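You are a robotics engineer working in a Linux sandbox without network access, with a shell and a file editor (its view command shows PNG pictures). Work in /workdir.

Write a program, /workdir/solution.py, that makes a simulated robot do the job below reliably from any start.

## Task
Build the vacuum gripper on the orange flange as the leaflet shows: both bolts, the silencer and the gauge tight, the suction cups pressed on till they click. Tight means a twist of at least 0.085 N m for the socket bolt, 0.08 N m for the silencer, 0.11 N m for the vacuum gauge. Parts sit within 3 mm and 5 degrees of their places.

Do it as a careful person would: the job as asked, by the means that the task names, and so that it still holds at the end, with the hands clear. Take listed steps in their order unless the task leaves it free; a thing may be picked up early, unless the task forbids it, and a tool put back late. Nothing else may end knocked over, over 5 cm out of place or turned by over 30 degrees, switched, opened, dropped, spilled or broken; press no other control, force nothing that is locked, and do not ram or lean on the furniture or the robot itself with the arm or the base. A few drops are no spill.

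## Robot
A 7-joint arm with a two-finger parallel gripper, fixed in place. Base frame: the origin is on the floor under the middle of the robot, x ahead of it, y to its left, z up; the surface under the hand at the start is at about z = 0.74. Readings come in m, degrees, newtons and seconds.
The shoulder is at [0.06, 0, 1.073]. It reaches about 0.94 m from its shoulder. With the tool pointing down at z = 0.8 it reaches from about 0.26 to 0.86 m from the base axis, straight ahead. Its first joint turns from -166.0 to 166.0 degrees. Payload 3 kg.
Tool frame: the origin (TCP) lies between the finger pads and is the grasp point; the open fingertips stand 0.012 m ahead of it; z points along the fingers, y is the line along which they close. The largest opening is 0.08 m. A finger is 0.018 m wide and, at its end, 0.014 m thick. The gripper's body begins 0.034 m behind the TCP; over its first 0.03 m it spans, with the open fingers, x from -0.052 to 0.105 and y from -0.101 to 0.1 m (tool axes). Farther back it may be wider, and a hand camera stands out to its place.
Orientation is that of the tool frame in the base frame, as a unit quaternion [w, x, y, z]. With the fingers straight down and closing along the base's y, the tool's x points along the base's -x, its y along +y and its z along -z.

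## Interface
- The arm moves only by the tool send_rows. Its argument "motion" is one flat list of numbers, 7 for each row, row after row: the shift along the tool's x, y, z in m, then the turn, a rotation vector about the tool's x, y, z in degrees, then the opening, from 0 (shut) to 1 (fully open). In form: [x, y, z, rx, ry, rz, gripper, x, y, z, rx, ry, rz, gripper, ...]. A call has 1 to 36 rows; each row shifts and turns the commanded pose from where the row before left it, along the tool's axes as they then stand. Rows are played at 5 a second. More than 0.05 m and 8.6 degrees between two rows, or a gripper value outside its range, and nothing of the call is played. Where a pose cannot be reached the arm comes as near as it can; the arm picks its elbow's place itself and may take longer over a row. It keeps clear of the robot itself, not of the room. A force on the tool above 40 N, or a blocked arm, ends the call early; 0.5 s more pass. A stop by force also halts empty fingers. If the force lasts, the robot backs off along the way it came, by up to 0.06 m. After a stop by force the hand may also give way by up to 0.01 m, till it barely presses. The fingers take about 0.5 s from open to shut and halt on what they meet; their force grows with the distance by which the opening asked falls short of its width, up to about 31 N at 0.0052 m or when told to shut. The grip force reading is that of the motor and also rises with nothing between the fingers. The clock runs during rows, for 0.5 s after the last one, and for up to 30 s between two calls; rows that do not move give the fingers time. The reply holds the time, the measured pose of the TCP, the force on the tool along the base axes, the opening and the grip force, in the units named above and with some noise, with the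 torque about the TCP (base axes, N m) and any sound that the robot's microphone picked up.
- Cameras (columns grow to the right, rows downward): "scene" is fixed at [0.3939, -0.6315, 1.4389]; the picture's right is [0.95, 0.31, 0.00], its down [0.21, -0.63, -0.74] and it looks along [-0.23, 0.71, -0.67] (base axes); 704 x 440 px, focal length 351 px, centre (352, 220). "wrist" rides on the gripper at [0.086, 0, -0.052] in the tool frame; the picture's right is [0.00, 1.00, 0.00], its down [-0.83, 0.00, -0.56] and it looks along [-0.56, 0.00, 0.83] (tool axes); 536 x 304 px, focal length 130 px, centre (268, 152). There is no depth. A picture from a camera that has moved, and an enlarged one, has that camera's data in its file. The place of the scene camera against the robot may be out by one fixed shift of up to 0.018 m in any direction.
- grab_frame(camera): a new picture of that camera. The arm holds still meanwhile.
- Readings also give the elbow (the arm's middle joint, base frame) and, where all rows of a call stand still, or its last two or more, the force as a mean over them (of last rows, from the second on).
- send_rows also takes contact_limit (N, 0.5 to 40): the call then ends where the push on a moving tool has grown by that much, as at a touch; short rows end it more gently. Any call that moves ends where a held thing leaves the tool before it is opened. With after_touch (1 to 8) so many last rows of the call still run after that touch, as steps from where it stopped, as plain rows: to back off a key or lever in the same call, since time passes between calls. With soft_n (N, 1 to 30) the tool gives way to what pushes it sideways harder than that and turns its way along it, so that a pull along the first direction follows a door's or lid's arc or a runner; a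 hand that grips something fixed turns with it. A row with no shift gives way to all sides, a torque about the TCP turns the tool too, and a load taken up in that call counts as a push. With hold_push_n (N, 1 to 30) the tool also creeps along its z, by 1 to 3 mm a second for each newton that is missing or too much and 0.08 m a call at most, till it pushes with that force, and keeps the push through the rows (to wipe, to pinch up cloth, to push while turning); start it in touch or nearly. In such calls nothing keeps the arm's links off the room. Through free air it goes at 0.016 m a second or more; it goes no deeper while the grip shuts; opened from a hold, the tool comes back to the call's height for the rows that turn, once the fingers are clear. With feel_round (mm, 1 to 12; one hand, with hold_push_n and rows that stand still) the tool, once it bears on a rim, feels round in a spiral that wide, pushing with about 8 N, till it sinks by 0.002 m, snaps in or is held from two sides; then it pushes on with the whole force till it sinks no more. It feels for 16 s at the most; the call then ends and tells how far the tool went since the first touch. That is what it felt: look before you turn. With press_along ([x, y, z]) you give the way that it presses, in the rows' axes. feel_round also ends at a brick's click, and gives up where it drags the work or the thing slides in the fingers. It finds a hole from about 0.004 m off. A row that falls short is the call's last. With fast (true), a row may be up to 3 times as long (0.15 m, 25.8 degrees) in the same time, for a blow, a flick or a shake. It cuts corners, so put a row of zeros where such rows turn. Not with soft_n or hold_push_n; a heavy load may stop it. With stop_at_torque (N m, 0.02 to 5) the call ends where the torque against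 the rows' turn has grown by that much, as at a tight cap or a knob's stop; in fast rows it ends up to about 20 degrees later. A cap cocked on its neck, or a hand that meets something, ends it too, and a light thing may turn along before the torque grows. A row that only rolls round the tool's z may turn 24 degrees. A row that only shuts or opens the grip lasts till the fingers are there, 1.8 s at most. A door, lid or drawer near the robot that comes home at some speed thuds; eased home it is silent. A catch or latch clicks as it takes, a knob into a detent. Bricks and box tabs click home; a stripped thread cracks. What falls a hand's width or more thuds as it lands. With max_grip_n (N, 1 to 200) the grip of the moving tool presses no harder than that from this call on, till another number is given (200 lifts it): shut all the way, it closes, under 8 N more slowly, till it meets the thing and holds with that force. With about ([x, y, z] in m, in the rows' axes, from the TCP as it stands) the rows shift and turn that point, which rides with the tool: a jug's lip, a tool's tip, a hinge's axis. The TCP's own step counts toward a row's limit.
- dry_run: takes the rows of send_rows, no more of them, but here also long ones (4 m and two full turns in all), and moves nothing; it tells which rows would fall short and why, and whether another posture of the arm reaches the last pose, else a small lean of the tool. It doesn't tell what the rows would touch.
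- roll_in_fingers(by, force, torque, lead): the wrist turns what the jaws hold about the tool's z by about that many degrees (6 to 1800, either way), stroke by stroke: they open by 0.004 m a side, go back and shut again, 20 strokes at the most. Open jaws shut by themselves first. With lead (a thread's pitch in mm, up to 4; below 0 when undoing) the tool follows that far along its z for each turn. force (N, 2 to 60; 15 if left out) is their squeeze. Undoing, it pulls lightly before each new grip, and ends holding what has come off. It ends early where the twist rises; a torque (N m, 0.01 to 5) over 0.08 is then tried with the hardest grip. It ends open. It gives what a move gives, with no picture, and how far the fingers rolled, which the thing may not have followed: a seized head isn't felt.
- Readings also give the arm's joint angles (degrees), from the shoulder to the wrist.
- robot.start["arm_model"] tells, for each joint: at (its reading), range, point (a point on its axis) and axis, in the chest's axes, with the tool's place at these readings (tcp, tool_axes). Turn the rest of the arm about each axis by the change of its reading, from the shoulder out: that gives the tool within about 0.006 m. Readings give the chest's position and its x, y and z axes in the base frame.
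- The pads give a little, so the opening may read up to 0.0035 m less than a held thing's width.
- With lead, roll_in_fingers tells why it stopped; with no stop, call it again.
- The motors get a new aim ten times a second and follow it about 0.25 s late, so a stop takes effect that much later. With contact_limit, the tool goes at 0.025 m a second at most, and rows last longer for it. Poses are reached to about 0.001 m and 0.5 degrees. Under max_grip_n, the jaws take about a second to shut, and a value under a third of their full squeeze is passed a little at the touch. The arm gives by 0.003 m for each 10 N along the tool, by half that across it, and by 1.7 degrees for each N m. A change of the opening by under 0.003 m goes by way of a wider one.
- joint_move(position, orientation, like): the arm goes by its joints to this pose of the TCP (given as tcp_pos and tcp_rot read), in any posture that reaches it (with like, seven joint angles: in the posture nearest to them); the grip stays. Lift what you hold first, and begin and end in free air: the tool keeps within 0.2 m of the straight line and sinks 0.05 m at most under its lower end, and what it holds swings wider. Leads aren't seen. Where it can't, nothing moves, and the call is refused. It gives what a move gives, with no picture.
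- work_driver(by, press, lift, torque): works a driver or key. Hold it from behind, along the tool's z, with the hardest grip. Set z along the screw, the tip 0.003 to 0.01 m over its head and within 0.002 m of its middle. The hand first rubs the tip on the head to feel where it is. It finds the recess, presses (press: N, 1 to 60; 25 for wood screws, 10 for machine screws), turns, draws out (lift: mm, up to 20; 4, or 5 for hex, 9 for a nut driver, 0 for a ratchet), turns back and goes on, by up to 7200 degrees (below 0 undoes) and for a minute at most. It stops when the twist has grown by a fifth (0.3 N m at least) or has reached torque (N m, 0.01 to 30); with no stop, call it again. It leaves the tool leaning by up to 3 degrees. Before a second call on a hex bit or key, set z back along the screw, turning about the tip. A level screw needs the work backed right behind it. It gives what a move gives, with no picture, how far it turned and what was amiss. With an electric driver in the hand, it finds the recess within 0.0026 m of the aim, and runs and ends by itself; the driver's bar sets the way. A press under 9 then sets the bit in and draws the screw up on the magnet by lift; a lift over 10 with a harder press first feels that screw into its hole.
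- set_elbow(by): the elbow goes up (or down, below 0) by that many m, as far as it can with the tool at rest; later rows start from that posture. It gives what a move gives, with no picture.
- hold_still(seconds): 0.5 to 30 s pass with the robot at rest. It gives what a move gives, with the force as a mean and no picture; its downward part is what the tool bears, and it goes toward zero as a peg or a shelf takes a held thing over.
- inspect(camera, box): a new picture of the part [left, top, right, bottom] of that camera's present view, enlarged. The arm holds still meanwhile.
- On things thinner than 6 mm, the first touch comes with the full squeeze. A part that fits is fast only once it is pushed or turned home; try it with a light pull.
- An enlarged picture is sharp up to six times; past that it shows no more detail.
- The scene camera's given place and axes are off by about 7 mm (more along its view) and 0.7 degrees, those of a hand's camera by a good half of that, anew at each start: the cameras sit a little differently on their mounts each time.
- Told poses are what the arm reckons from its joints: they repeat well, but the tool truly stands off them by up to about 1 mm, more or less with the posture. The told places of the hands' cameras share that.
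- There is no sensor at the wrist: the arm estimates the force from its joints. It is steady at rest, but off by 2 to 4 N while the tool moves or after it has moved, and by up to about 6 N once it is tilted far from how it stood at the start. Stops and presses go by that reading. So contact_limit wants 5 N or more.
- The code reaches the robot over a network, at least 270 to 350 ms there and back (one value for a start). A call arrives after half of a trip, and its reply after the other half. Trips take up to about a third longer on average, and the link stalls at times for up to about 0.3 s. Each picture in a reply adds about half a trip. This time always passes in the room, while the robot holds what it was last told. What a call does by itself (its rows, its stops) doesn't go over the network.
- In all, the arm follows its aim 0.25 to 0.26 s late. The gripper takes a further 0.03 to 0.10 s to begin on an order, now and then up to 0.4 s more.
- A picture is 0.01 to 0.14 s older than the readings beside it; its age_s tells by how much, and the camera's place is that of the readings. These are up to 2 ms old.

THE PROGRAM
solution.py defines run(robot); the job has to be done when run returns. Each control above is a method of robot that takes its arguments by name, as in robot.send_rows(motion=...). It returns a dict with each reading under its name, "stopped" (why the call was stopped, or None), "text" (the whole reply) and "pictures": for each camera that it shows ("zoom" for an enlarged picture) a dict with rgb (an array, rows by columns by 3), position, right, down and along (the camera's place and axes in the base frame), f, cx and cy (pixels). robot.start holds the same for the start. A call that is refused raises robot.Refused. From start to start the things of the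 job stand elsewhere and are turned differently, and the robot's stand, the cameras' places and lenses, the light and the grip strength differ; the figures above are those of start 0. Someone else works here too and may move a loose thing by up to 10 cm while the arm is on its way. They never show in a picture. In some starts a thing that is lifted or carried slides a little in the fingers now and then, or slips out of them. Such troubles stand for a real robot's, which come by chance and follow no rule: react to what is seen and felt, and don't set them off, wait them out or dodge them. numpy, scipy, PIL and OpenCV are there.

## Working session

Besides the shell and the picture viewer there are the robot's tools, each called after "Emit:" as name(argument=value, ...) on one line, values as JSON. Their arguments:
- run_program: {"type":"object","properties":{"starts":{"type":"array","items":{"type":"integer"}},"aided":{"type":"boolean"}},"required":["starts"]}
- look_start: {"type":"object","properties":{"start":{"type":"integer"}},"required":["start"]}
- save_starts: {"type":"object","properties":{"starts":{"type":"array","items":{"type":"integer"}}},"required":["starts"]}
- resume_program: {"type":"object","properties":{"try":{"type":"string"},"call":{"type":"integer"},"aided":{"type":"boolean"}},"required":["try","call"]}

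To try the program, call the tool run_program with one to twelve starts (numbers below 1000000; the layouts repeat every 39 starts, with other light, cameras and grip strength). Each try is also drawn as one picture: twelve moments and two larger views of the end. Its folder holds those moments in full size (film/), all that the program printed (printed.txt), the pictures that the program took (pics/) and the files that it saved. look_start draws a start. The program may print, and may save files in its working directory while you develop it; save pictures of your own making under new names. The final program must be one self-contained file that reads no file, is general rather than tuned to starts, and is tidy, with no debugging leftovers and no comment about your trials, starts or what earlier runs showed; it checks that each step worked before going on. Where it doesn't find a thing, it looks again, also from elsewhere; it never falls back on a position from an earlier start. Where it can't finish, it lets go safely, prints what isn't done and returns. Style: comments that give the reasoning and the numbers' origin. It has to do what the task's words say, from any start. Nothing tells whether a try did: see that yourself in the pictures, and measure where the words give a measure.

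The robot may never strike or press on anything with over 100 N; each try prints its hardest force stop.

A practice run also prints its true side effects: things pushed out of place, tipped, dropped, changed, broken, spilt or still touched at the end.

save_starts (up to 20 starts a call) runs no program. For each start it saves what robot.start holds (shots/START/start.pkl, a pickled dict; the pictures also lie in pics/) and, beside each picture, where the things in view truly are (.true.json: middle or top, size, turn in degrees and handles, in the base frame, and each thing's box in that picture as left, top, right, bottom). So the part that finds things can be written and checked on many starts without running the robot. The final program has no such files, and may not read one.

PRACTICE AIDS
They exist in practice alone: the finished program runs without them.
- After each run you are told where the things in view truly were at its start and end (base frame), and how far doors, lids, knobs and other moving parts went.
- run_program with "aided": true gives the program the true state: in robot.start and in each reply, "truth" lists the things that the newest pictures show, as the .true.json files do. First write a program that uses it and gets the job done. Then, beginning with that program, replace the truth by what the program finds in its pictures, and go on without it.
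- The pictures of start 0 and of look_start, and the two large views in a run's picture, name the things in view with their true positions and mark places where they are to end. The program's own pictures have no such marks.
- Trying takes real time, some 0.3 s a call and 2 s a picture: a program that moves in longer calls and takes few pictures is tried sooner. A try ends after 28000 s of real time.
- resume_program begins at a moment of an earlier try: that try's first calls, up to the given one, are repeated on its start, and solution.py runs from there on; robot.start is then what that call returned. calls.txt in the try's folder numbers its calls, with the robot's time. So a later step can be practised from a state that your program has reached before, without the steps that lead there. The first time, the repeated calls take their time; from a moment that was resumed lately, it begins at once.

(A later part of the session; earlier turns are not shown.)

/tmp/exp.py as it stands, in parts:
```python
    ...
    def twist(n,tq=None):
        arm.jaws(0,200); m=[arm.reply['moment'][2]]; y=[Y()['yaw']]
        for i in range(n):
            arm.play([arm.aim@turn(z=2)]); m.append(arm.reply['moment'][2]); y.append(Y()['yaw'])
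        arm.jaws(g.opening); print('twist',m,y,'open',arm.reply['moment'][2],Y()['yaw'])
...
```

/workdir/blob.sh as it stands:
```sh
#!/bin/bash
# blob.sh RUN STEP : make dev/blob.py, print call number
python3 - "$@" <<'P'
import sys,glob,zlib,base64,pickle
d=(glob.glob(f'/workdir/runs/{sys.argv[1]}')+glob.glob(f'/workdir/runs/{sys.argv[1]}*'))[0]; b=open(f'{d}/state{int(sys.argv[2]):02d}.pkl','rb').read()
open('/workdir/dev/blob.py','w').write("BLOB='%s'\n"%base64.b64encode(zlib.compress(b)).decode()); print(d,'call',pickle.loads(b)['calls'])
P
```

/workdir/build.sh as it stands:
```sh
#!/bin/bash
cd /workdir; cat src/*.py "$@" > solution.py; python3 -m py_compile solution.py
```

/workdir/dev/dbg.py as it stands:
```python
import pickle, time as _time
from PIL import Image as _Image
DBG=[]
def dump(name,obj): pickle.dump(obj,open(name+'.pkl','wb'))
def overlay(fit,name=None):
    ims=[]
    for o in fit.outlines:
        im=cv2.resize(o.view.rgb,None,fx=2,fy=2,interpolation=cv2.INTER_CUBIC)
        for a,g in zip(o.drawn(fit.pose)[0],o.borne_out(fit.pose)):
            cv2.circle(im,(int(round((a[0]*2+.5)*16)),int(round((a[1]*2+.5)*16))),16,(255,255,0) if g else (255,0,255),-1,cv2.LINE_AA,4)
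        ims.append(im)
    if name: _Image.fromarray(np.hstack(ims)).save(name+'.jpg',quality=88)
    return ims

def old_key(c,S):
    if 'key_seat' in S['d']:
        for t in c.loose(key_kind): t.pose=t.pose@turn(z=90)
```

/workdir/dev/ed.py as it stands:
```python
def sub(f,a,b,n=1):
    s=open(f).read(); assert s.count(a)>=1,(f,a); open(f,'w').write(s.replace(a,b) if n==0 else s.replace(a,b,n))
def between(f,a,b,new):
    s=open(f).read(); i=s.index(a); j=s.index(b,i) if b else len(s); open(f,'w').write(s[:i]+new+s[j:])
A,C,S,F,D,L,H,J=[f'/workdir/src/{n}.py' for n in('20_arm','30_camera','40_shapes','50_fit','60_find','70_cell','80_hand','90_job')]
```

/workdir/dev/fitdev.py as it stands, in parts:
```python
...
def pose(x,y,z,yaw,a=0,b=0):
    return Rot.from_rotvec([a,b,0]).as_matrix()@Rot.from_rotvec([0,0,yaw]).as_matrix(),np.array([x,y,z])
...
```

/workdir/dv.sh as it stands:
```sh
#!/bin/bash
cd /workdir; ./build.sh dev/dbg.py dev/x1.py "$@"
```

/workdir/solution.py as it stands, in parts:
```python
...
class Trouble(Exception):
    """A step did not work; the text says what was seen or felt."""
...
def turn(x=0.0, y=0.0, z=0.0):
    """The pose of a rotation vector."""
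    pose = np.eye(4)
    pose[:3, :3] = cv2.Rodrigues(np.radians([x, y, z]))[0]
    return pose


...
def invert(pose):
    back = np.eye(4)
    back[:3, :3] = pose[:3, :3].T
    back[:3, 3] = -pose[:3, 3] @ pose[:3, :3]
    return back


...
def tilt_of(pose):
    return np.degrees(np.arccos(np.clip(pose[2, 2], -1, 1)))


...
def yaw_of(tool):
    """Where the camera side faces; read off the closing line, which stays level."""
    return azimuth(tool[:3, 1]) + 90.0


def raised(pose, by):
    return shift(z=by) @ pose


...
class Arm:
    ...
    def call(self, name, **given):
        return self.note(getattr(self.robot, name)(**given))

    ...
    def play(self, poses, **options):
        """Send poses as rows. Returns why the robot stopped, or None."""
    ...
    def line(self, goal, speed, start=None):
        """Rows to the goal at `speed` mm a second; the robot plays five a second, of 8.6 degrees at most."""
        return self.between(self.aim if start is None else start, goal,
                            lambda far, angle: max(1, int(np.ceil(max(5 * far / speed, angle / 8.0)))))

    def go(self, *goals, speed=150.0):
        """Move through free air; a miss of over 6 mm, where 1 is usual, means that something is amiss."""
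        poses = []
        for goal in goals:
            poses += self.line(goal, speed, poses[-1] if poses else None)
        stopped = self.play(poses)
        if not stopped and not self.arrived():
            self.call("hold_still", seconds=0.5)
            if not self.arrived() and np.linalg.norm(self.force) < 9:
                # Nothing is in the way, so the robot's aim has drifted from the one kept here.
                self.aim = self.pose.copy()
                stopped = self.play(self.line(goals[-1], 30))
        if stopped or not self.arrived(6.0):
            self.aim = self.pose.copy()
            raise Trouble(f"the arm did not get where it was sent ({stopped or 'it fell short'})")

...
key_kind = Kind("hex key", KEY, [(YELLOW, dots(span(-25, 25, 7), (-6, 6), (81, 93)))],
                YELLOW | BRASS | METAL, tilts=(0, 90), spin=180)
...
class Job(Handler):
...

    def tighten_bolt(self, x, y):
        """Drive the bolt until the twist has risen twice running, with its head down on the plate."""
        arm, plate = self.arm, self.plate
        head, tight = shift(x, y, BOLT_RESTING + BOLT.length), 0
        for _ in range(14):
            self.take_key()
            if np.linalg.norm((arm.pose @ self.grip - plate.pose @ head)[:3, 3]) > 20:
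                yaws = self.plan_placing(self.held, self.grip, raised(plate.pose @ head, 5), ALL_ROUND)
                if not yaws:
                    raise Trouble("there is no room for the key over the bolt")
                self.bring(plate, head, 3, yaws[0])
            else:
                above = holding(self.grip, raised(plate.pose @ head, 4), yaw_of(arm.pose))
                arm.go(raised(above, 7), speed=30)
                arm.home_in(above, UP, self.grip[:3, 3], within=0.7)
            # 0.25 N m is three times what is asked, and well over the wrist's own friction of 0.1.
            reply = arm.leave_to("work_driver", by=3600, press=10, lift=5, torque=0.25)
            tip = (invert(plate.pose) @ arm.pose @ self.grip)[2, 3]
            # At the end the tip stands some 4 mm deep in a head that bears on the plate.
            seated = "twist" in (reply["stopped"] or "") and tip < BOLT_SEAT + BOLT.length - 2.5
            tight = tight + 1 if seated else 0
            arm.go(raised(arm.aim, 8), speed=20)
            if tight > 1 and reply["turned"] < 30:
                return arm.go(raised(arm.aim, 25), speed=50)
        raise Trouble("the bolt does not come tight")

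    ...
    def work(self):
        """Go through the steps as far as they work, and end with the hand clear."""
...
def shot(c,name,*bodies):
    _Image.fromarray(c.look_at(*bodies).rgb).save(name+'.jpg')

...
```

```bash
cd /workdir; ./blob.sh 061_start208 7; cat > dev/e_jam.py <<'E'
def experiment(c):
    arm=c.arm; arm.aim=arm.pose.copy()
    def rep(tag):
        r=arm.call("hold_still",seconds=0.5)
        tip=(invert(c.plate.pose)@arm.pose@c.grip)[:3,3]
        print(tag,'z %.1f aim %.1f'%(arm.pose[2,3],arm.aim[2,3]),'F',np.round(arm.force,1),'M',r['moment'],'w',arm.width,'yaw %.1f'%yaw_of(arm.pose),'tilt %.1f'%tilt_of(arm.pose),'tip',tip.round(1))
    rep('start'); shot(c,'s0',(key_kind.shape,arm.pose@c.grip))
    z0=arm.pose[2,3]
    for rock in (0,-8,16,-24,32):
        if rock: arm.play(arm.line(arm.aim@turn(z=rock),20)); rep(f'rock {rock}')
        st=arm.play(arm.line(raised(arm.aim,8),20),contact_limit=8); rep(f'pull {st and st[:30]}')
        if arm.pose[2,3]-z0>6: print('free'); break
        arm.aim=raised(arm.pose,z0-arm.pose[2,3]); arm.play([arm.aim]); rep('back')
    shot(c,'s1',(key_kind.shape,arm.pose@c.grip))
E
./dv.sh dev/blob.py dev/e_jam.py; python3 -m py_compile solution.py
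```

```text
/workdir/runs/061_start208 call 512
```

Emit:
resume_program(try="runs/061_start208", call=540)

```text
start 208: the program ran to its end; ended at 1221 s after 13 calls; force stops 0; side effects: vg key is still touched; picture: runs/062_start208/film.png
truly, at the start (base frame, m): adapter disc middle [0.274, 0.527, 0.747], turned 150.0 degrees; gripper plate middle [0.291, 0.705, 0.764], turned 36.0 degrees; ejector cartridge middle [0.479, 0.314, 0.758], turned -56.0 degrees; socket bolt middle [0.343, 0.446, 0.756], turned -28.0 degrees; socket bolt middle [0.388, 0.459, 0.756], turned -111.0 degrees; silencer middle [0.632, 0.511, 0.753], turned 37.0 degrees; vacuum gauge middle [0.561, 0.621, 0.753], turned 134.0 degrees; suction cup middle [0.49, 0.612, 0.753], turned 154.0 degrees; suction cup middle [0.389, 0.558, 0.753], turned 79.0 degrees; suction cup middle [0.569, 0.52, 0.753], turned -6.0 degrees; suction cup middle [0.783, 0.367, 0.753], turned 161.0 degrees
truly, at the end (base frame, m): gripper plate middle [0.474, 0.495, 0.827], turned -45.0 degrees; ejector cartridge middle [0.479, 0.314, 0.758], turned -56.0 degrees; socket bolt middle [0.46, 0.508, 0.801], turned 143.0 degrees; socket bolt middle [0.487, 0.482, 0.801], turned -124.0 degrees; vacuum gauge middle [0.561, 0.621, 0.753], turned 134.0 degrees; suction cup middle [0.516, 0.677, 0.752], turned 160.0 degrees; suction cup middle [0.262, 0.523, 0.753], turned 49.0 degrees; suction cup middle [0.569, 0.52, 0.753], turned -6.0 degrees; hex key middle [0.461, 0.508, 0.869], turned 79.0 degrees; gauge stand middle [0.438, 0.636, 0.745], turned -45.0 degrees; drilled block middle [0.624, 0.408, 0.751], turned -38.0 degrees; peg board middle [0.576, 0.315, 0.747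], turned -45.0 degrees; leaflet middle [0.76, 0.655, 0.873], turned -53.0 degrees
start z 897.1 aim 897.1 F [1.3 1.6 1.2] M [-0.29, 0.05, 0.4] w 18.4 yaw -19.5 tilt 176.2 tip [-23.4   0.2   7.5]
pull stopped in row 2: the force on z 897.0 aim 897.0 F [-0.4  0.3  0.5] M [-0.28, 0.07, 0.38] w 18.4 yaw -19.5 tilt 176.0 tip [-23.5  -0.6   7.4]
back z 897.0 aim 897.1 F [-0.3  0.7  0.6] M [-0.24, 0.13, 0.33] w 18.4 yaw -19.6 tilt 176.1 tip [-23.3  -0.5   7.4]
rock -8 z 896.8 aim 897.1 F [-0.6 -1.8 -0.6] M [-0.05, 0.23, 0.05] w 17.7 yaw -12.1 tilt 176.0 tip [-23.3  -0.    7.2]
pull None z 904.7 aim 905.1 F [0.3 0.7 0.1] M [-0.25, 0.19, 0.05] w 17.7 yaw -11.7 tilt 175.9 tip [-23.5   0.7  15.1]
free
```

```bash
cd /workdir; cp -r src /tmp/src_062; python3 - <<'E'
exec(open('dev/ed.py').read())
sub(J,'''    def tighten_bolt(self, x, y):
''','''    def draw_key(self):
        """Lift the key out of a bolt's head. False if it had to be turned for that, which may have eased the bolt."""
        arm = self.arm
        clear = arm.aim[2, 3] + 8
        for count in range(6):
            if not arm.play(arm.line(raised(arm.aim, clear - arm.aim[2, 3]), 20), contact_limit=10):
                return count == 0
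            # Under twist the key binds, and a harder pull would drag it from the fingers: give way to the twist.
            arm.play([arm.aim @ turn(z=-np.copysign(6, arm.reply["moment"][2]))] * 2)
        raise Trouble("the hex key sticks in the bolt")

    def tighten_bolt(self, x, y):
''')
sub(J,'''            tight = tight + 1 if seated else 0
            arm.go(raised(arm.aim, 8), speed=20)
''','''            tight = tight + 1 if self.draw_key() and seated else 0
''')
E
cat > dev/e_jam.py <<'E'
def experiment(c):
    arm=c.arm; arm.aim=arm.pose.copy()
    print('drawn', c.draw_key(), arm.pose[2,3], arm.reply['moment'], arm.width)
    STOP[0]=9
    c.work()
E
./dv.sh dev/blob.py dev/e_jam.py; python3 -m py_compile solution.py
```

```text
(no output)
```

Emit:
resume_program(try="runs/061_start208", call=540)

```text
start 208: the program ran to its end; ended at 3723 s after 1129 calls; force stops 0; side effects: vg stand was pushed out of place; picture: runs/063_start208/film.png
truly, at the start (base frame, m): adapter disc middle [0.274, 0.527, 0.747], turned 150.0 degrees; gripper plate middle [0.291, 0.705, 0.764], turned 36.0 degrees; ejector cartridge middle [0.479, 0.314, 0.758], turned -56.0 degrees; socket bolt middle [0.343, 0.446, 0.756], turned -28.0 degrees; socket bolt middle [0.388, 0.459, 0.756], turned -111.0 degrees; silencer middle [0.632, 0.511, 0.753], turned 37.0 degrees; vacuum gauge middle [0.561, 0.621, 0.753], turned 134.0 degrees; suction cup middle [0.49, 0.612, 0.753], turned 154.0 degrees; suction cup middle [0.389, 0.558, 0.753], turned 79.0 degrees; suction cup middle [0.569, 0.52, 0.753], turned -6.0 degrees; suction cup middle [0.783, 0.367, 0.753], turned 161.0 degrees
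truly, at the end (base frame, m): gripper plate middle [0.474, 0.495, 0.827], turned -45.0 degrees; ejector cartridge middle [0.479, 0.314, 0.758], turned -56.0 degrees; silencer middle [0.632, 0.511, 0.753], turned 37.0 degrees; vacuum gauge middle [0.561, 0.621, 0.753], turned 134.0 degrees; suction cup middle [0.516, 0.677, 0.752], turned 160.0 degrees; suction cup middle [0.262, 0.523, 0.753], turned 49.0 degrees; suction cup middle [0.569, 0.52, 0.753], turned -6.0 degrees; suction cup middle [0.783, 0.367, 0.753], turned 161.0 degrees; hex key middle [0.665, 0.37, 0.793], turned 141.0 degrees; drilled block middle [0.625, 0.404, 0.751], turned -40.0 degrees; peg board middle [0.576, 0.315, 0.747], turned -45.0 degrees; leaflet middle [0.76, 0.655, 0.873], turned -53.0 degrees; gauge stand middle [0.465, 0.64, 0.745], turned -6.0 degrees
drawn False 905.5999999999999 [-0.19, 0.14, 0.02] 17.7
tightening bolt 2: the bolt does not come tight
tightening bolt 2: the bolt does not come tight
tightening bolt 2: the bolt does not come tight
tightening bolt 2: the bolt does not come tight
tightening bolt 2: the hex key is not in the fingers as it should be
tightening bolt 2: the bolt does not come tight
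Not done: tightening bolt 2, putting the key back, the ejector cartridge, the silencer, the vacuum gauge, suction cup 1, suction cup 2, suction cup 3, suction cup 4, putting the block back, putting the peg board back
```

```bash
cd /workdir; grep -A1 "work_driver" runs/063_start208/log.txt | grep -v '^--' | paste - - | sed -e "s/{'by.*0.25}//" -e 's/wrist_force[^;]*;//' -e 's/grasp_force[^;]*;//' -e 's/mean force[^;]*;//' -e 's/; stopped:.*//' | cut -c1-190 | head -50; sed -n 1,40p runs/063_start208/log.txt | cut -c1-250
```

```text
  t=1285.7 work_driver  STOP:the twist has grown	     tcp_pos: [0.458, 0.5084, 0.9007];  moment: [-0.03, 0.08, 0.26]; width: 0.0177;  turned: 5.0
  t=1310.7 work_driver  STOP:the twist has grown	     tcp_pos: [0.4595, 0.5083, 0.9001];  moment: [-0.05, 0.23, 0.22]; width: 0.0177;  turned: 0.0
  t=1332.2 work_driver  STOP:the twist has grown	     tcp_pos: [0.4603, 0.5083, 0.8996];  moment: [-0.05, 0.14, 0.18]; width: 0.0177;  turned: 0.0
  t=1402.7 work_driver  STOP:the twist has grown	     tcp_pos: [0.4593, 0.507, 0.9003];  moment: [-0.03, 0.39, 0.33]; width: 0.0177;  turned: 5.0
  t=1429.0 work_driver  STOP:the twist has grown	     tcp_pos: [0.4596, 0.5074, 0.9001];  moment: [-0.38, -0.13, 0.36]; width: 0.0177;  turned: 5.0
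  t=1448.8 work_driver  STOP:the twist has grown	     tcp_pos: [0.4597, 0.5074, 0.8996];  moment: [-0.17, -0.06, 0.28]; width: 0.0177;  turned: 0.0
  t=1468.1 work_driver  STOP:the twist has grown	     tcp_pos: [0.4597, 0.5072, 0.8993];  moment: [-0.16, 0.2, 0.29]; width: 0.0177;  turned: 0.0
  t=1489.5 work_driver  STOP:the twist has grown	     tcp_pos: [0.4596, 0.5071, 0.8987];  moment: [-0.23, -0.15, 0.32]; width: 0.0177;  turned: 0.0
  t=1506.3 work_driver  STOP:the twist has grown	     tcp_pos: [0.4601, 0.5077, 0.8984];  moment: [-0.1, 0.08, 0.28]; width: 0.0177;  turned: 0.0
  t=1523.2 work_driver  STOP:the twist has grown	     tcp_pos: [0.4598, 0.5078, 0.898];  moment: [-0.01, 0.1, 0.29]; width: 0.0177;  turned: 0.0
  t=1540.4 work_driver  STOP:the twist has grown	     tcp_pos: [0.4602, 0.5077, 0.8974];  moment: [-0.25, 0.03, 0.23]; width: 0.0177;  turned: 0.0
  t=1558.2 work_driver  STOP:the twist has grown	     tcp_pos: [0.4597, 0.5075, 0.8968];  moment: [-0.04, 0.07, 0.34]; width: 0.0177;  turned: 0.0
  t=1575.1 work_driver  STOP:the twist has grown	     tcp_pos: [0.4598, 0.5075, 0.8966];  moment: [0.0, -0.05, 0.28]; width: 0.0177;  turned: 0.0
  t=1592.0 work_driver  STOP:the twist has grown	     tcp_pos: [0.4598, 0.5077, 0.8966];  moment: [-0.01, 0.1, 0.37]; width: 0.0177;  turned: 0.0
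  t=1672.2 work_driver  STOP:the twist has grown	     tcp_pos: [0.4583, 0.5073, 0.8961];  moment: [-0.19, 0.0, 0.39]; width: 0.0177;  turned: 5.0
  t=1696.4 work_driver  STOP:the twist has grown	     tcp_pos: [0.4596, 0.5071, 0.8959];  moment: [-0.07, 0.22, 0.29]; width: 0.0177;  turned: 0.0
  t=1715.5 work_driver  STOP:the twist has grown	     tcp_pos: [0.4594, 0.5072, 0.8954];  moment: [-0.17, -0.04, 0.4]; width: 0.0177;  turned: 0.0
  t=1732.4 work_driver  STOP:the twist has grown	     tcp_pos: [0.4592, 0.5071, 0.8949];  moment: [-0.02, 0.1, 0.4]; width: 0.0177;  turned: 0.0
  t=1748.9 work_driver  STOP:the twist has grown	     tcp_pos: [0.4595, 0.5074, 0.8949];  moment: [-0.11, -0.13, 0.32]; width: 0.0177;  turned: 0.0
  t=1768.2 work_driver  STOP:the twist has grown	     tcp_pos: [0.4598, 0.5073, 0.8944];  moment: [-0.21, -0.2, 0.42]; width: 0.0177;  turned: 0.0
  t=1785.0 work_driver  STOP:the twist has grown	     tcp_pos: [0.4599, 0.5078, 0.894];  moment: [-0.43, -0.02, 0.22]; width: 0.0177;  turned: 0.0
  t=1804.8 work_driver  STOP:the twist has grown	     tcp_pos: [0.4599, 0.5073, 0.8937];  moment: [-0.05, -0.1, 0.43]; width: 0.0177;  turned: 0.0
  t=1823.6 work_driver  STOP:the twist has grown	     tcp_pos: [0.4601, 0.5079, 0.8933];  moment: [-0.23, -0.3, 0.32]; width: 0.0177;  turned: 0.0
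  t=1840.5 work_driver  STOP:the twist has grown	     tcp_pos: [0.4603, 0.5079, 0.8929];  moment: [-0.15, 0.03, 0.37]; width: 0.0177;  turned: 0.0
  t=1860.0 work_driver  STOP:the twist has grown	     tcp_pos: [0.4604, 0.508, 0.8925];  moment: [-0.04, -0.01, 0.5]; width: 0.0177;  turned: 0.0
  t=1883.2 work_driver  STOP:the twist has grown	     tcp_pos: [0.4611, 0.5082, 0.8918];  moment: [-0.01, -0.06, 0.53]; width: 0.0177;  turned: 0.0
  t=1901.2 work_driver  STOP:the twist has grown	     tcp_pos: [0.461, 0.5084, 0.8915];  moment: [-0.29, -0.2, 0.39]; width: 0.0177;  turned: 0.0
  t=1920.6 work_driver  STOP:the twist has grown	     tcp_pos: [0.4614, 0.5086, 0.8912];  moment: [0.07, -0.08, 0.43]; width: 0.0177;  turned: 0.0
  t=2101.9 work_driver  STOP:the twist has grown	     tcp_pos: [0.4604, 0.5077, 0.8998];  moment: [-0.14, -0.15, 0.41]; width: 0.018;  turned: 5.0
  t=2125.4 work_driver  STOP:the twist has grown	     tcp_pos: [0.4597, 0.5076, 0.8992];  moment: [-0.15, -0.09, 0.47]; width: 0.0177;  turned: 0.0
  t=2142.3 work_driver  STOP:the twist has grown	     tcp_pos: [0.4594, 0.5077, 0.8986];  moment: [-0.09, -0.17, 0.39]; width: 0.0177;  turned: 0.0
  t=2159.1 work_driver  STOP:the twist has grown	     tcp_pos: [0.4592, 0.5075, 0.8983];  moment: [-0.1, 0.06, 0.44]; width: 0.0177;  turned: 0.0
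  t=2178.8 work_driver  STOP:the twist has grown	     tcp_pos: [0.4589, 0.5074, 0.8977];  moment: [-0.16, 0.11, 0.38]; width: 0.0177;  turned: 0.0
  t=2200.2 work_driver  STOP:the twist has grown	     tcp_pos: [0.4592, 0.5073, 0.8976];  moment: [-0.06, -0.05, 0.37]; width: 0.0177;  turned: 0.0
  t=2217.1 work_driver  STOP:the twist has grown	     tcp_pos: [0.4588, 0.5069, 0.8968];  moment: [-0.01, -0.1, 0.48]; width: 0.0177;  turned: 0.0
  t=2234.0 work_driver  STOP:the twist has grown	     tcp_pos: [0.4587, 0.5069, 0.8967];  moment: [-0.13, -0.26, 0.39]; width: 0.0177;  turned: 0.0
  t=2253.0 work_driver  STOP:the twist has grown	     tcp_pos: [0.4592, 0.5068, 0.8961];  moment: [-0.21, 0.18, 0.34]; width: 0.0177;  turned: 0.0
  t=2269.8 work_driver  STOP:the twist has grown	     tcp_pos: [0.459, 0.5072, 0.896];  moment: [-0.38, -0.02, 0.22]; width: 0.0177;  turned: 0.0
  t=2289.0 work_driver  STOP:the twist has grown	     tcp_pos: [0.4592, 0.5074, 0.8954];  moment: [-0.23, -0.04, 0.35]; width: 0.0177;  turned: 0.0
  t=2308.2 work_driver  STOP:the twist has grown	     tcp_pos: [0.4594, 0.5075, 0.8954];  moment: [-0.2, -0.03, 0.23]; width: 0.0177;  turned: 0.0
  t=2327.3 work_driver  STOP:the twist has grown	     tcp_pos: [0.4589, 0.507, 0.895];  moment: [0.06, -0.12, 0.32]; width: 0.0177;  turned: 0.0
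  t=2349.4 work_driver  STOP:the twist has grown	     tcp_pos: [0.4591, 0.5073, 0.8947];  moment: [-0.23, -0.02, 0.46]; width: 0.0177;  turned: 0.0
  t=2479.3 work_driver  STOP:the twist has grown	     tcp_pos: [0.4605, 0.5089, 0.8944];  moment: [-0.05, -0.2, 0.31]; width: 0.0177;  turned: 5.0
  t=2508.9 work_driver  STOP:the twist has grown	     tcp_pos: [0.4605, 0.5085, 0.8936];  moment: [-0.08, 0.01, 0.27]; width: 0.0177;  turned: 5.0
  t=2526.2 work_driver  STOP:the twist has grown	     tcp_pos: [0.4602, 0.5084, 0.8931];  moment: [-0.11, -0.04, 0.5]; width: 0.0177;  turned: 0.0
  t=2543.4 work_driver  STOP:the twist has grown	     tcp_pos: [0.4604, 0.5082, 0.8925];  moment: [-0.05, -0.18, 0.37]; width: 0.0177;  turned: 0.0
  t=2563.8 work_driver  STOP:the twist has grown	     tcp_pos: [0.4604, 0.5089, 0.892];  moment: [-0.15, 0.02, 0.34]; width: 0.0177;  turned: 0.0
  t=2585.7 work_driver  STOP:the twist has grown	     tcp_pos: [0.4601, 0.5092, 0.8915];  moment: [-0.23, 0.01, 0.41]; width: 0.0177;  turned: 0.0
  t=2606.0 work_driver  STOP:the twist has grown	     tcp_pos: [0.4603, 0.5096, 0.8908];  moment: [-0.26, -0.06, 0.26]; width: 0.0177;  turned: 0.0
  t=2627.0 work_driver  STOP:the twist has grown	     tcp_pos: [0.4613, 0.5084, 0.8904];  moment: [0.0, 0.0, 0.17]; width: 0.0177;  turned: 49.0
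  t=1209.8 send_rows {'contact_limit': 10} STOP:stopped in row 2: the force on the tool changed by as much a
     tcp_pos: [0.4582, 0.5068, 0.8971]; wrist_force: [0.4, 1.4, 0.4]; moment: [-0.31, 0.15, 0.48]; width: 0.0184; grasp_force: 20.3
  t=1212.2 send_rows {'contact_limit': 10} 
     tcp_pos: [0.4585, 0.5066, 0.9056]; wrist_force: [-1.0, 1.1, -0.2]; moment: [-0.19, 0.14, 0.02]; width: 0.0177; grasp_force: 19.7
==== 7 tightening bolt 2 t=1212 call=517 [  20.   32.   35.  106.  -19.   47. -103.]
 o1 check_grip KEY 0.46 [ 0.3  0.8  1.1  0.7 -0.2  0. ]
 o2 check_grip KEY 0.82 [ 1.2 -0.4  0.3 -0.3 -0.6 -0.3]
> bring drilled block t=1212 call=518
 o3 check_grip KEY 0.91 [ 0.6 -0.2  0.1 -0.  -0.4 -0.3]
 o4 bring BLOCK 1.00 [-0.1 -0.4  0.4  0.   0.   0. ]
 o5 check_grip KEY 0.92 [ 0.6 -0.2  0.2 -0.1 -0.4 -0.2]
 o6 bring BLOCK 1.00 [ 0.1 -0.1  0.2  0.   0.  -0. ]
  home_in [-0.14  0.05 -0.57] 9.4s
 o7 check_grip KEY 0.88 [ 0.6 -0.4  0.2 -0.2 -0.4 -0.3]
  t=1232.8 send_rows {'contact_limit': 7} 
     tcp_pos: [0.664, 0.3776, 0.8285]; wrist_force: [-1.1, 0.8, 2.6]; moment: [-0.25, -0.16, 0.17]; width: 0.0177; grasp_force: 19.6
> let_go  t=1233 call=533
> pick hex key t=1236 call=535 [663. 377. 793.] tilt 0 yaw 231 lean 0 depth 0
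 o8 fit_resting KEY 0.09 [-0.6 -0.8 -0.2 -0.8  0.5  0.1]
 o9 fit_resting KEY 0.78 [-3.6 -1.3  1.  -0.6  2.   0.1]
 o10 fit_resting KEY 0.77 [ 0.2  0.6 -0.3  0.4  0.2  0.2]
> pick hex key t=1238 call=538 [667. 371. 794.] tilt 2 yaw 231 lean 0 depth 0
 o11 fit_resting KEY 0.90 [-0.2 -0.4  0.1 -0.   0.4 -0.1]
 o12 fit_resting KEY 0.90 [-0.5 -0.1  0.1 -0.   0.4 -0.1]
 o13 fit_resting KEY 0.90 [-0.3 -0.7  0.  -0.3  0.1  0.1]
 o14 fit_resting KEY 0.74 [-0.   0.9 -0.3  0.4  0.1 -0. ]
  home_in [0.11 0.07 0.03] 2.6s
 o15 fit_resting KEY 0.78 [ 0.7  0.9 -0.5  0.3 -0.2  0. ]
 o16 check_grip KEY 0.87 [-0.3  1.9 -0.2  1.2  0.2 -0. ]
 o17 check_grip KEY 0.88 [-0.4  1.9 -0.2  1.2  0.2 -0.1]
> bring gripper plate t=1250 call=549
 o18 check_grip KEY 0.89 [-1.4  1.1 -0.3  0.7  0.8 -0.1]
 o19 bring PLATE 0.84 [-0.2 -0.4 -0.3  0.   0.   0.1]
 o20 check_grip KEY 0.83 [-1.5  0.3 -0.2  0.1  0.9 -0.1]
 o21 bring PLATE 0.85 [ 0.1  0.1 -0.   0.   0.   0. ]
  home_in [ 0.3   0.09 -0.02] 7.2s
 o22 check_grip KEY 0.88 [-1.3  0.8 -0.2  0.5  0.8 -0. ]
  t=1285.7 work_driver {'by': 3600, 'press': 10, 'lift': 5, 'torque': 0.25} STOP:the twist has grown
     tcp_pos: [0.458, 0.5084, 0.9007]; wrist_force: [-0.4, -0.5, 1.5]; moment: [-0.03, 0.08, 0.26]; width: 0.0177; grasp_force: 20.2; turned: 5.0; stopped: the twist has grown
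  t=1287.1 send_rows {'contact_limit': 10} STOP:stopped in row 2: the force on the tool changed by as much a
```

```bash
cd /workdir; sed -n 40,62p runs/063_start208/log.txt | cut -c1-200; echo; grep -h -A1 "work_driver.*twist" runs/061_*/log.txt | grep -o "moment: [^;]*" | awk -F, '{print $3}' | tr -d ']' | sort -n | tr '\n' ' '; echo; diff /tmp/solution_058.py <(cat /tmp/src_062/*.py)
```

```text
  t=1287.1 send_rows {'contact_limit': 10} STOP:stopped in row 2: the force on the tool changed by as much a
     tcp_pos: [0.458, 0.5084, 0.9008]; wrist_force: [-0.6, -0.8, -1.2]; moment: [-0.1, 0.09, 0.14]; width: 0.0177; grasp_force: 20.3
  t=1289.6 send_rows {'contact_limit': 10} 
     tcp_pos: [0.4583, 0.5091, 0.909]; wrist_force: [0.2, 0.1, -0.6]; moment: [-0.19, 0.02, 0.18]; width: 0.0177; grasp_force: 19.6
 o23 check_grip KEY 0.78 [-0.   1.   0.1  0.6  0.  -0.2]
 o24 check_grip KEY 0.88 [-0.3 -0.   0.3  0.2  0.  -0.2]
  home_in [ 0.68 -0.07 -0.01] 1.3s
  t=1310.7 work_driver {'by': 3600, 'press': 10, 'lift': 5, 'torque': 0.25} STOP:the twist has grown
     tcp_pos: [0.4595, 0.5083, 0.9001]; wrist_force: [0.8, 0.1, 0.5]; moment: [-0.05, 0.23, 0.22]; width: 0.0177; grasp_force: 20.1; turned: 0.0; stopped: the twist has grown
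  t=1312.1 send_rows {'contact_limit': 10} STOP:stopped in row 2: the force on the tool changed by as much a
     tcp_pos: [0.4595, 0.5082, 0.9002]; wrist_force: [0.0, 0.2, -0.1]; moment: [-0.12, 0.07, 0.33]; width: 0.0177; grasp_force: 19.8
  t=1314.5 send_rows {'contact_limit': 10} 
     tcp_pos: [0.4598, 0.5079, 0.9083]; wrist_force: [0.0, 0.2, -0.9]; moment: [-0.05, 0.01, 0.05]; width: 0.0177; grasp_force: 19.9
 o25 check_grip KEY 0.91 [-1.5 -0.4  0.4 -0.3  1.   0.3]
  home_in [-0.73 -0.28 -0.17] 5.8s
  t=1332.2 work_driver {'by': 3600, 'press': 10, 'lift': 5, 'torque': 0.25} STOP:the twist has grown
     tcp_pos: [0.4603, 0.5083, 0.8996]; wrist_force: [-0.6, -1.1, 0.5]; moment: [-0.05, 0.14, 0.18]; width: 0.0177; grasp_force: 19.9; turned: 0.0; stopped: the twist has grown
  t=1333.6 send_rows {'contact_limit': 10} STOP:stopped in row 2: the force on the tool changed by as much a
     tcp_pos: [0.4602, 0.5083, 0.8997]; wrist_force: [-0.2, -1.0, -1.2]; moment: [-0.22, 0.08, 0.13]; width: 0.0177; grasp_force: 20.0
  t=1336.0 send_rows {'contact_limit': 10} 
     tcp_pos: [0.4604, 0.5088, 0.9076]; wrist_force: [0.7, 0.0, 0.2]; moment: [-0.15, -0.03, 0.02]; width: 0.0177; grasp_force: 19.9
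 o26 check_grip KEY 0.86 [-1.6 -0.5  0.7 -0.3  1.   0.3]
> bring drilled block t=1336 call=584

 -0.25  -0.19  -0.13  -0.11  -0.06  -0.03  -0.01  0.01  0.03  0.03  0.07  0.09  0.09  0.1  0.15 
914a915
> SMALL_PARTS = (bolt_kind, cartridge_kind, silencer_kind, gauge_kind, cup_kind)
1023a1025,1045
>     def find_on(self, plate, kind):
>         """Add a part that has dropped on the plate, if there is one. Paints tell little there, so edges must do."""
>         top = plate.pose @ shift(z=PLATE.slabs[0][1, 2])
>         spots = place(top, dots(span(-82, 82, 2), span(-40, 40, 2), [0]))
>         taken = np.concatenate([thing.skin for thing in self.things])
>         taken, fits = cKDTree(taken[taken[:, 2] > top[2, 3] + 2]), []
>         for rest in kind.rests:
>             best = []
>             for angle in range(0, 360, 12) if lies(rest) else [0]:
>                 # Its axis keeps clear of all that stands on the plate.
>                 turned = turn(z=angle) @ rest
>                 axis = place(turned, dots([0], [0], span(0, kind.shape.length, 5)))
>                 poses = [shift(*spot) @ turned for spot in spots[taken.query(spots[:, None] + axis)[0].min(1) > 4]]
>                 scores = sum(Outline(kind.shape, shift(*top[:3, 3]) @ turned, view).scores(poses, 0.8)
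>                              for view in self.views)
>                 best.append((scores.max(), angle, poses[scores.argmax()]))
>             fits += [(settle(kind, pose, self.views, self.things), pose[2, 3]) for _, _, pose in sorted(best)[-4:]]
>         fit, height = max(fits, key=lambda pair: pair[0].support)
>         if fit.support > 0.6:
>             self.add(Thing(kind, raised(fit.pose, height - fit.pose[2, 3])))
> 
1030c1052,1062
<         guesses, convincing, found = [], 0, 0
---
>         guesses, convincing, before = [], 0, len(self.things)
> 
>         def missing():
>             return len(self.things) - before < count
> 
>         def accept(least):
>             for merit, thing in sorted(guesses, key=lambda guess: -guess[0]):
>                 if missing() and merit > least and kind.likeness([thing.pose], self.views)[0] > 0.45 and all(
>                         np.linalg.norm(thing.middle - other.middle) > 10 for other in self.things):
>                     self.add(thing)
> 
1037,1042c1069,1075
<         for merit, thing in sorted(guesses, key=lambda guess: -guess[0]):
<             if found < count and merit > 0.55 and kind.likeness([thing.pose], self.views)[0] > 0.45 and all(
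<                     np.linalg.norm(thing.middle - other.middle) > 10 for other in self.things):
<                 self.add(thing)
<                 found += 1
<         return found
---
>         # A line of shade may reach 0.7 as a bolt, so the built-in plate is searched before doubtful finds count.
>         accept(0.8)
>         for plate in [thing for thing in self.things if thing.kind is plate_kind and thing.mounted]:
>             if missing() and kind in SMALL_PARTS:
>                 self.find_on(plate, kind)
>         accept(0.55)
>         return len(self.things) - before
1785d1817
< SMALL_PARTS = (bolt_kind, cartridge_kind, silencer_kind, gauge_kind, cup_kind)
```

```bash
cd /workdir; python3 - <<'E'
exec(open('dev/ed.py').read())
between(J,'    def draw_key(self):','    def tighten_bolt(self, x, y):','''    def draw_key(self):
        """Lift the key out of a bolt's head: by 8 mm, which pulls with 27 N at most, as the arm gives."""
        arm = self.arm
        clear = arm.aim[2, 3] + 8
        for _ in range(5):
            with contextlib.suppress(Trouble):
                return arm.go(raised(arm.aim, clear - arm.aim[2, 3]), speed=20)
            # Under twist the key binds, and a harder pull would drag it from the fingers: give way to the twist.
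            arm.play([arm.aim @ turn(z=-np.copysign(6, arm.reply["moment"][2]))] * 2)
        raise Trouble("the hex key sticks in the bolt")

''')
sub(J,'''            tight = tight + 1 if self.draw_key() and seated else 0
''','''            tight = tight + 1 if seated else 0
            self.draw_key()
''')
E
./build.sh; python3 -m py_compile solution.py && echo compiled; awk 'length>120' solution.py; grep -n -E "BLOB|pickle|open\(|log\(|experiment" solution.py; diff <(cat /tmp/src_062/*.py) solution.py; cp solution.py /tmp/solution_064.py; grep -n -E "^(>|!!|====)" runs/063_start208/log.txt | grep -v -E "bring (drilled|gripper)|let_go|tilt [0-9] yaw" | cut -c1-170 | tail -32
```

```text
compiled
718:    light, scale = np.log(view.smooth.sum(2) + 20), view.focal / np.linalg.norm(eye)
776:    red, green, blue = np.moveaxis(np.log(view.smooth + 8), -1, 0)
2089a2090,2100
>     def draw_key(self):
>         """Lift the key out of a bolt's head: by 8 mm, which pulls with 27 N at most, as the arm gives."""
>         arm = self.arm
>         clear = arm.aim[2, 3] + 8
>         for _ in range(5):
>             with contextlib.suppress(Trouble):
>                 return arm.go(raised(arm.aim, clear - arm.aim[2, 3]), speed=20)
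>             # Under twist the key binds, and a harder pull would drag it from the fingers: give way to the twist.
>             arm.play([arm.aim @ turn(z=-np.copysign(6, arm.reply["moment"][2]))] * 2)
>         raise Trouble("the hex key sticks in the bolt")
> 
2111c2122
<             arm.go(raised(arm.aim, 8), speed=20)
---
>             self.draw_key()
5:==== 7 tightening bolt 2 t=1212 call=517 [  20.   32.   35.  106.  -19.   47. -103.]
176:!! TROUBLE the bolt does not come tight ['experiment', 'work', 'attempt', 'tighten_bolt']
177:> recover  t=1596 call=702
179:> survey t=1600
312:!! TROUBLE the bolt does not come tight ['experiment', 'work', 'attempt', 'tighten_bolt']
313:> recover  t=1924 call=851
315:> survey t=1928
466:!! TROUBLE the bolt does not come tight ['experiment', 'work', 'attempt', 'tighten_bolt']
467:> recover  t=2353 call=1065
469:> survey t=2357
601:!! TROUBLE the bolt does not come tight ['experiment', 'work', 'attempt', 'tighten_bolt']
602:> recover  t=2871 call=1239
604:> survey t=2875
652:!! TROUBLE the hex key is not in the fingers as it should be ['attempt', 'tighten_bolt', 'take_key', 'check_grip']
653:> recover  t=3132 call=1334
654:!! TROUBLE the hex key is not in the fingers as it should be ['work', 'attempt', 'recover', 'check_grip']
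655:> put_down  t=3135 call=1336
661:> survey t=3148
675:> pick hex key t=3218 call=1393 [403. 611. 750.] tilt 90 yaw 329 lean 56 depth 10
828:!! TROUBLE the bolt does not come tight ['experiment', 'work', 'attempt', 'tighten_bolt']
829:> recover  t=3608 call=1556
831:> survey t=3611
```

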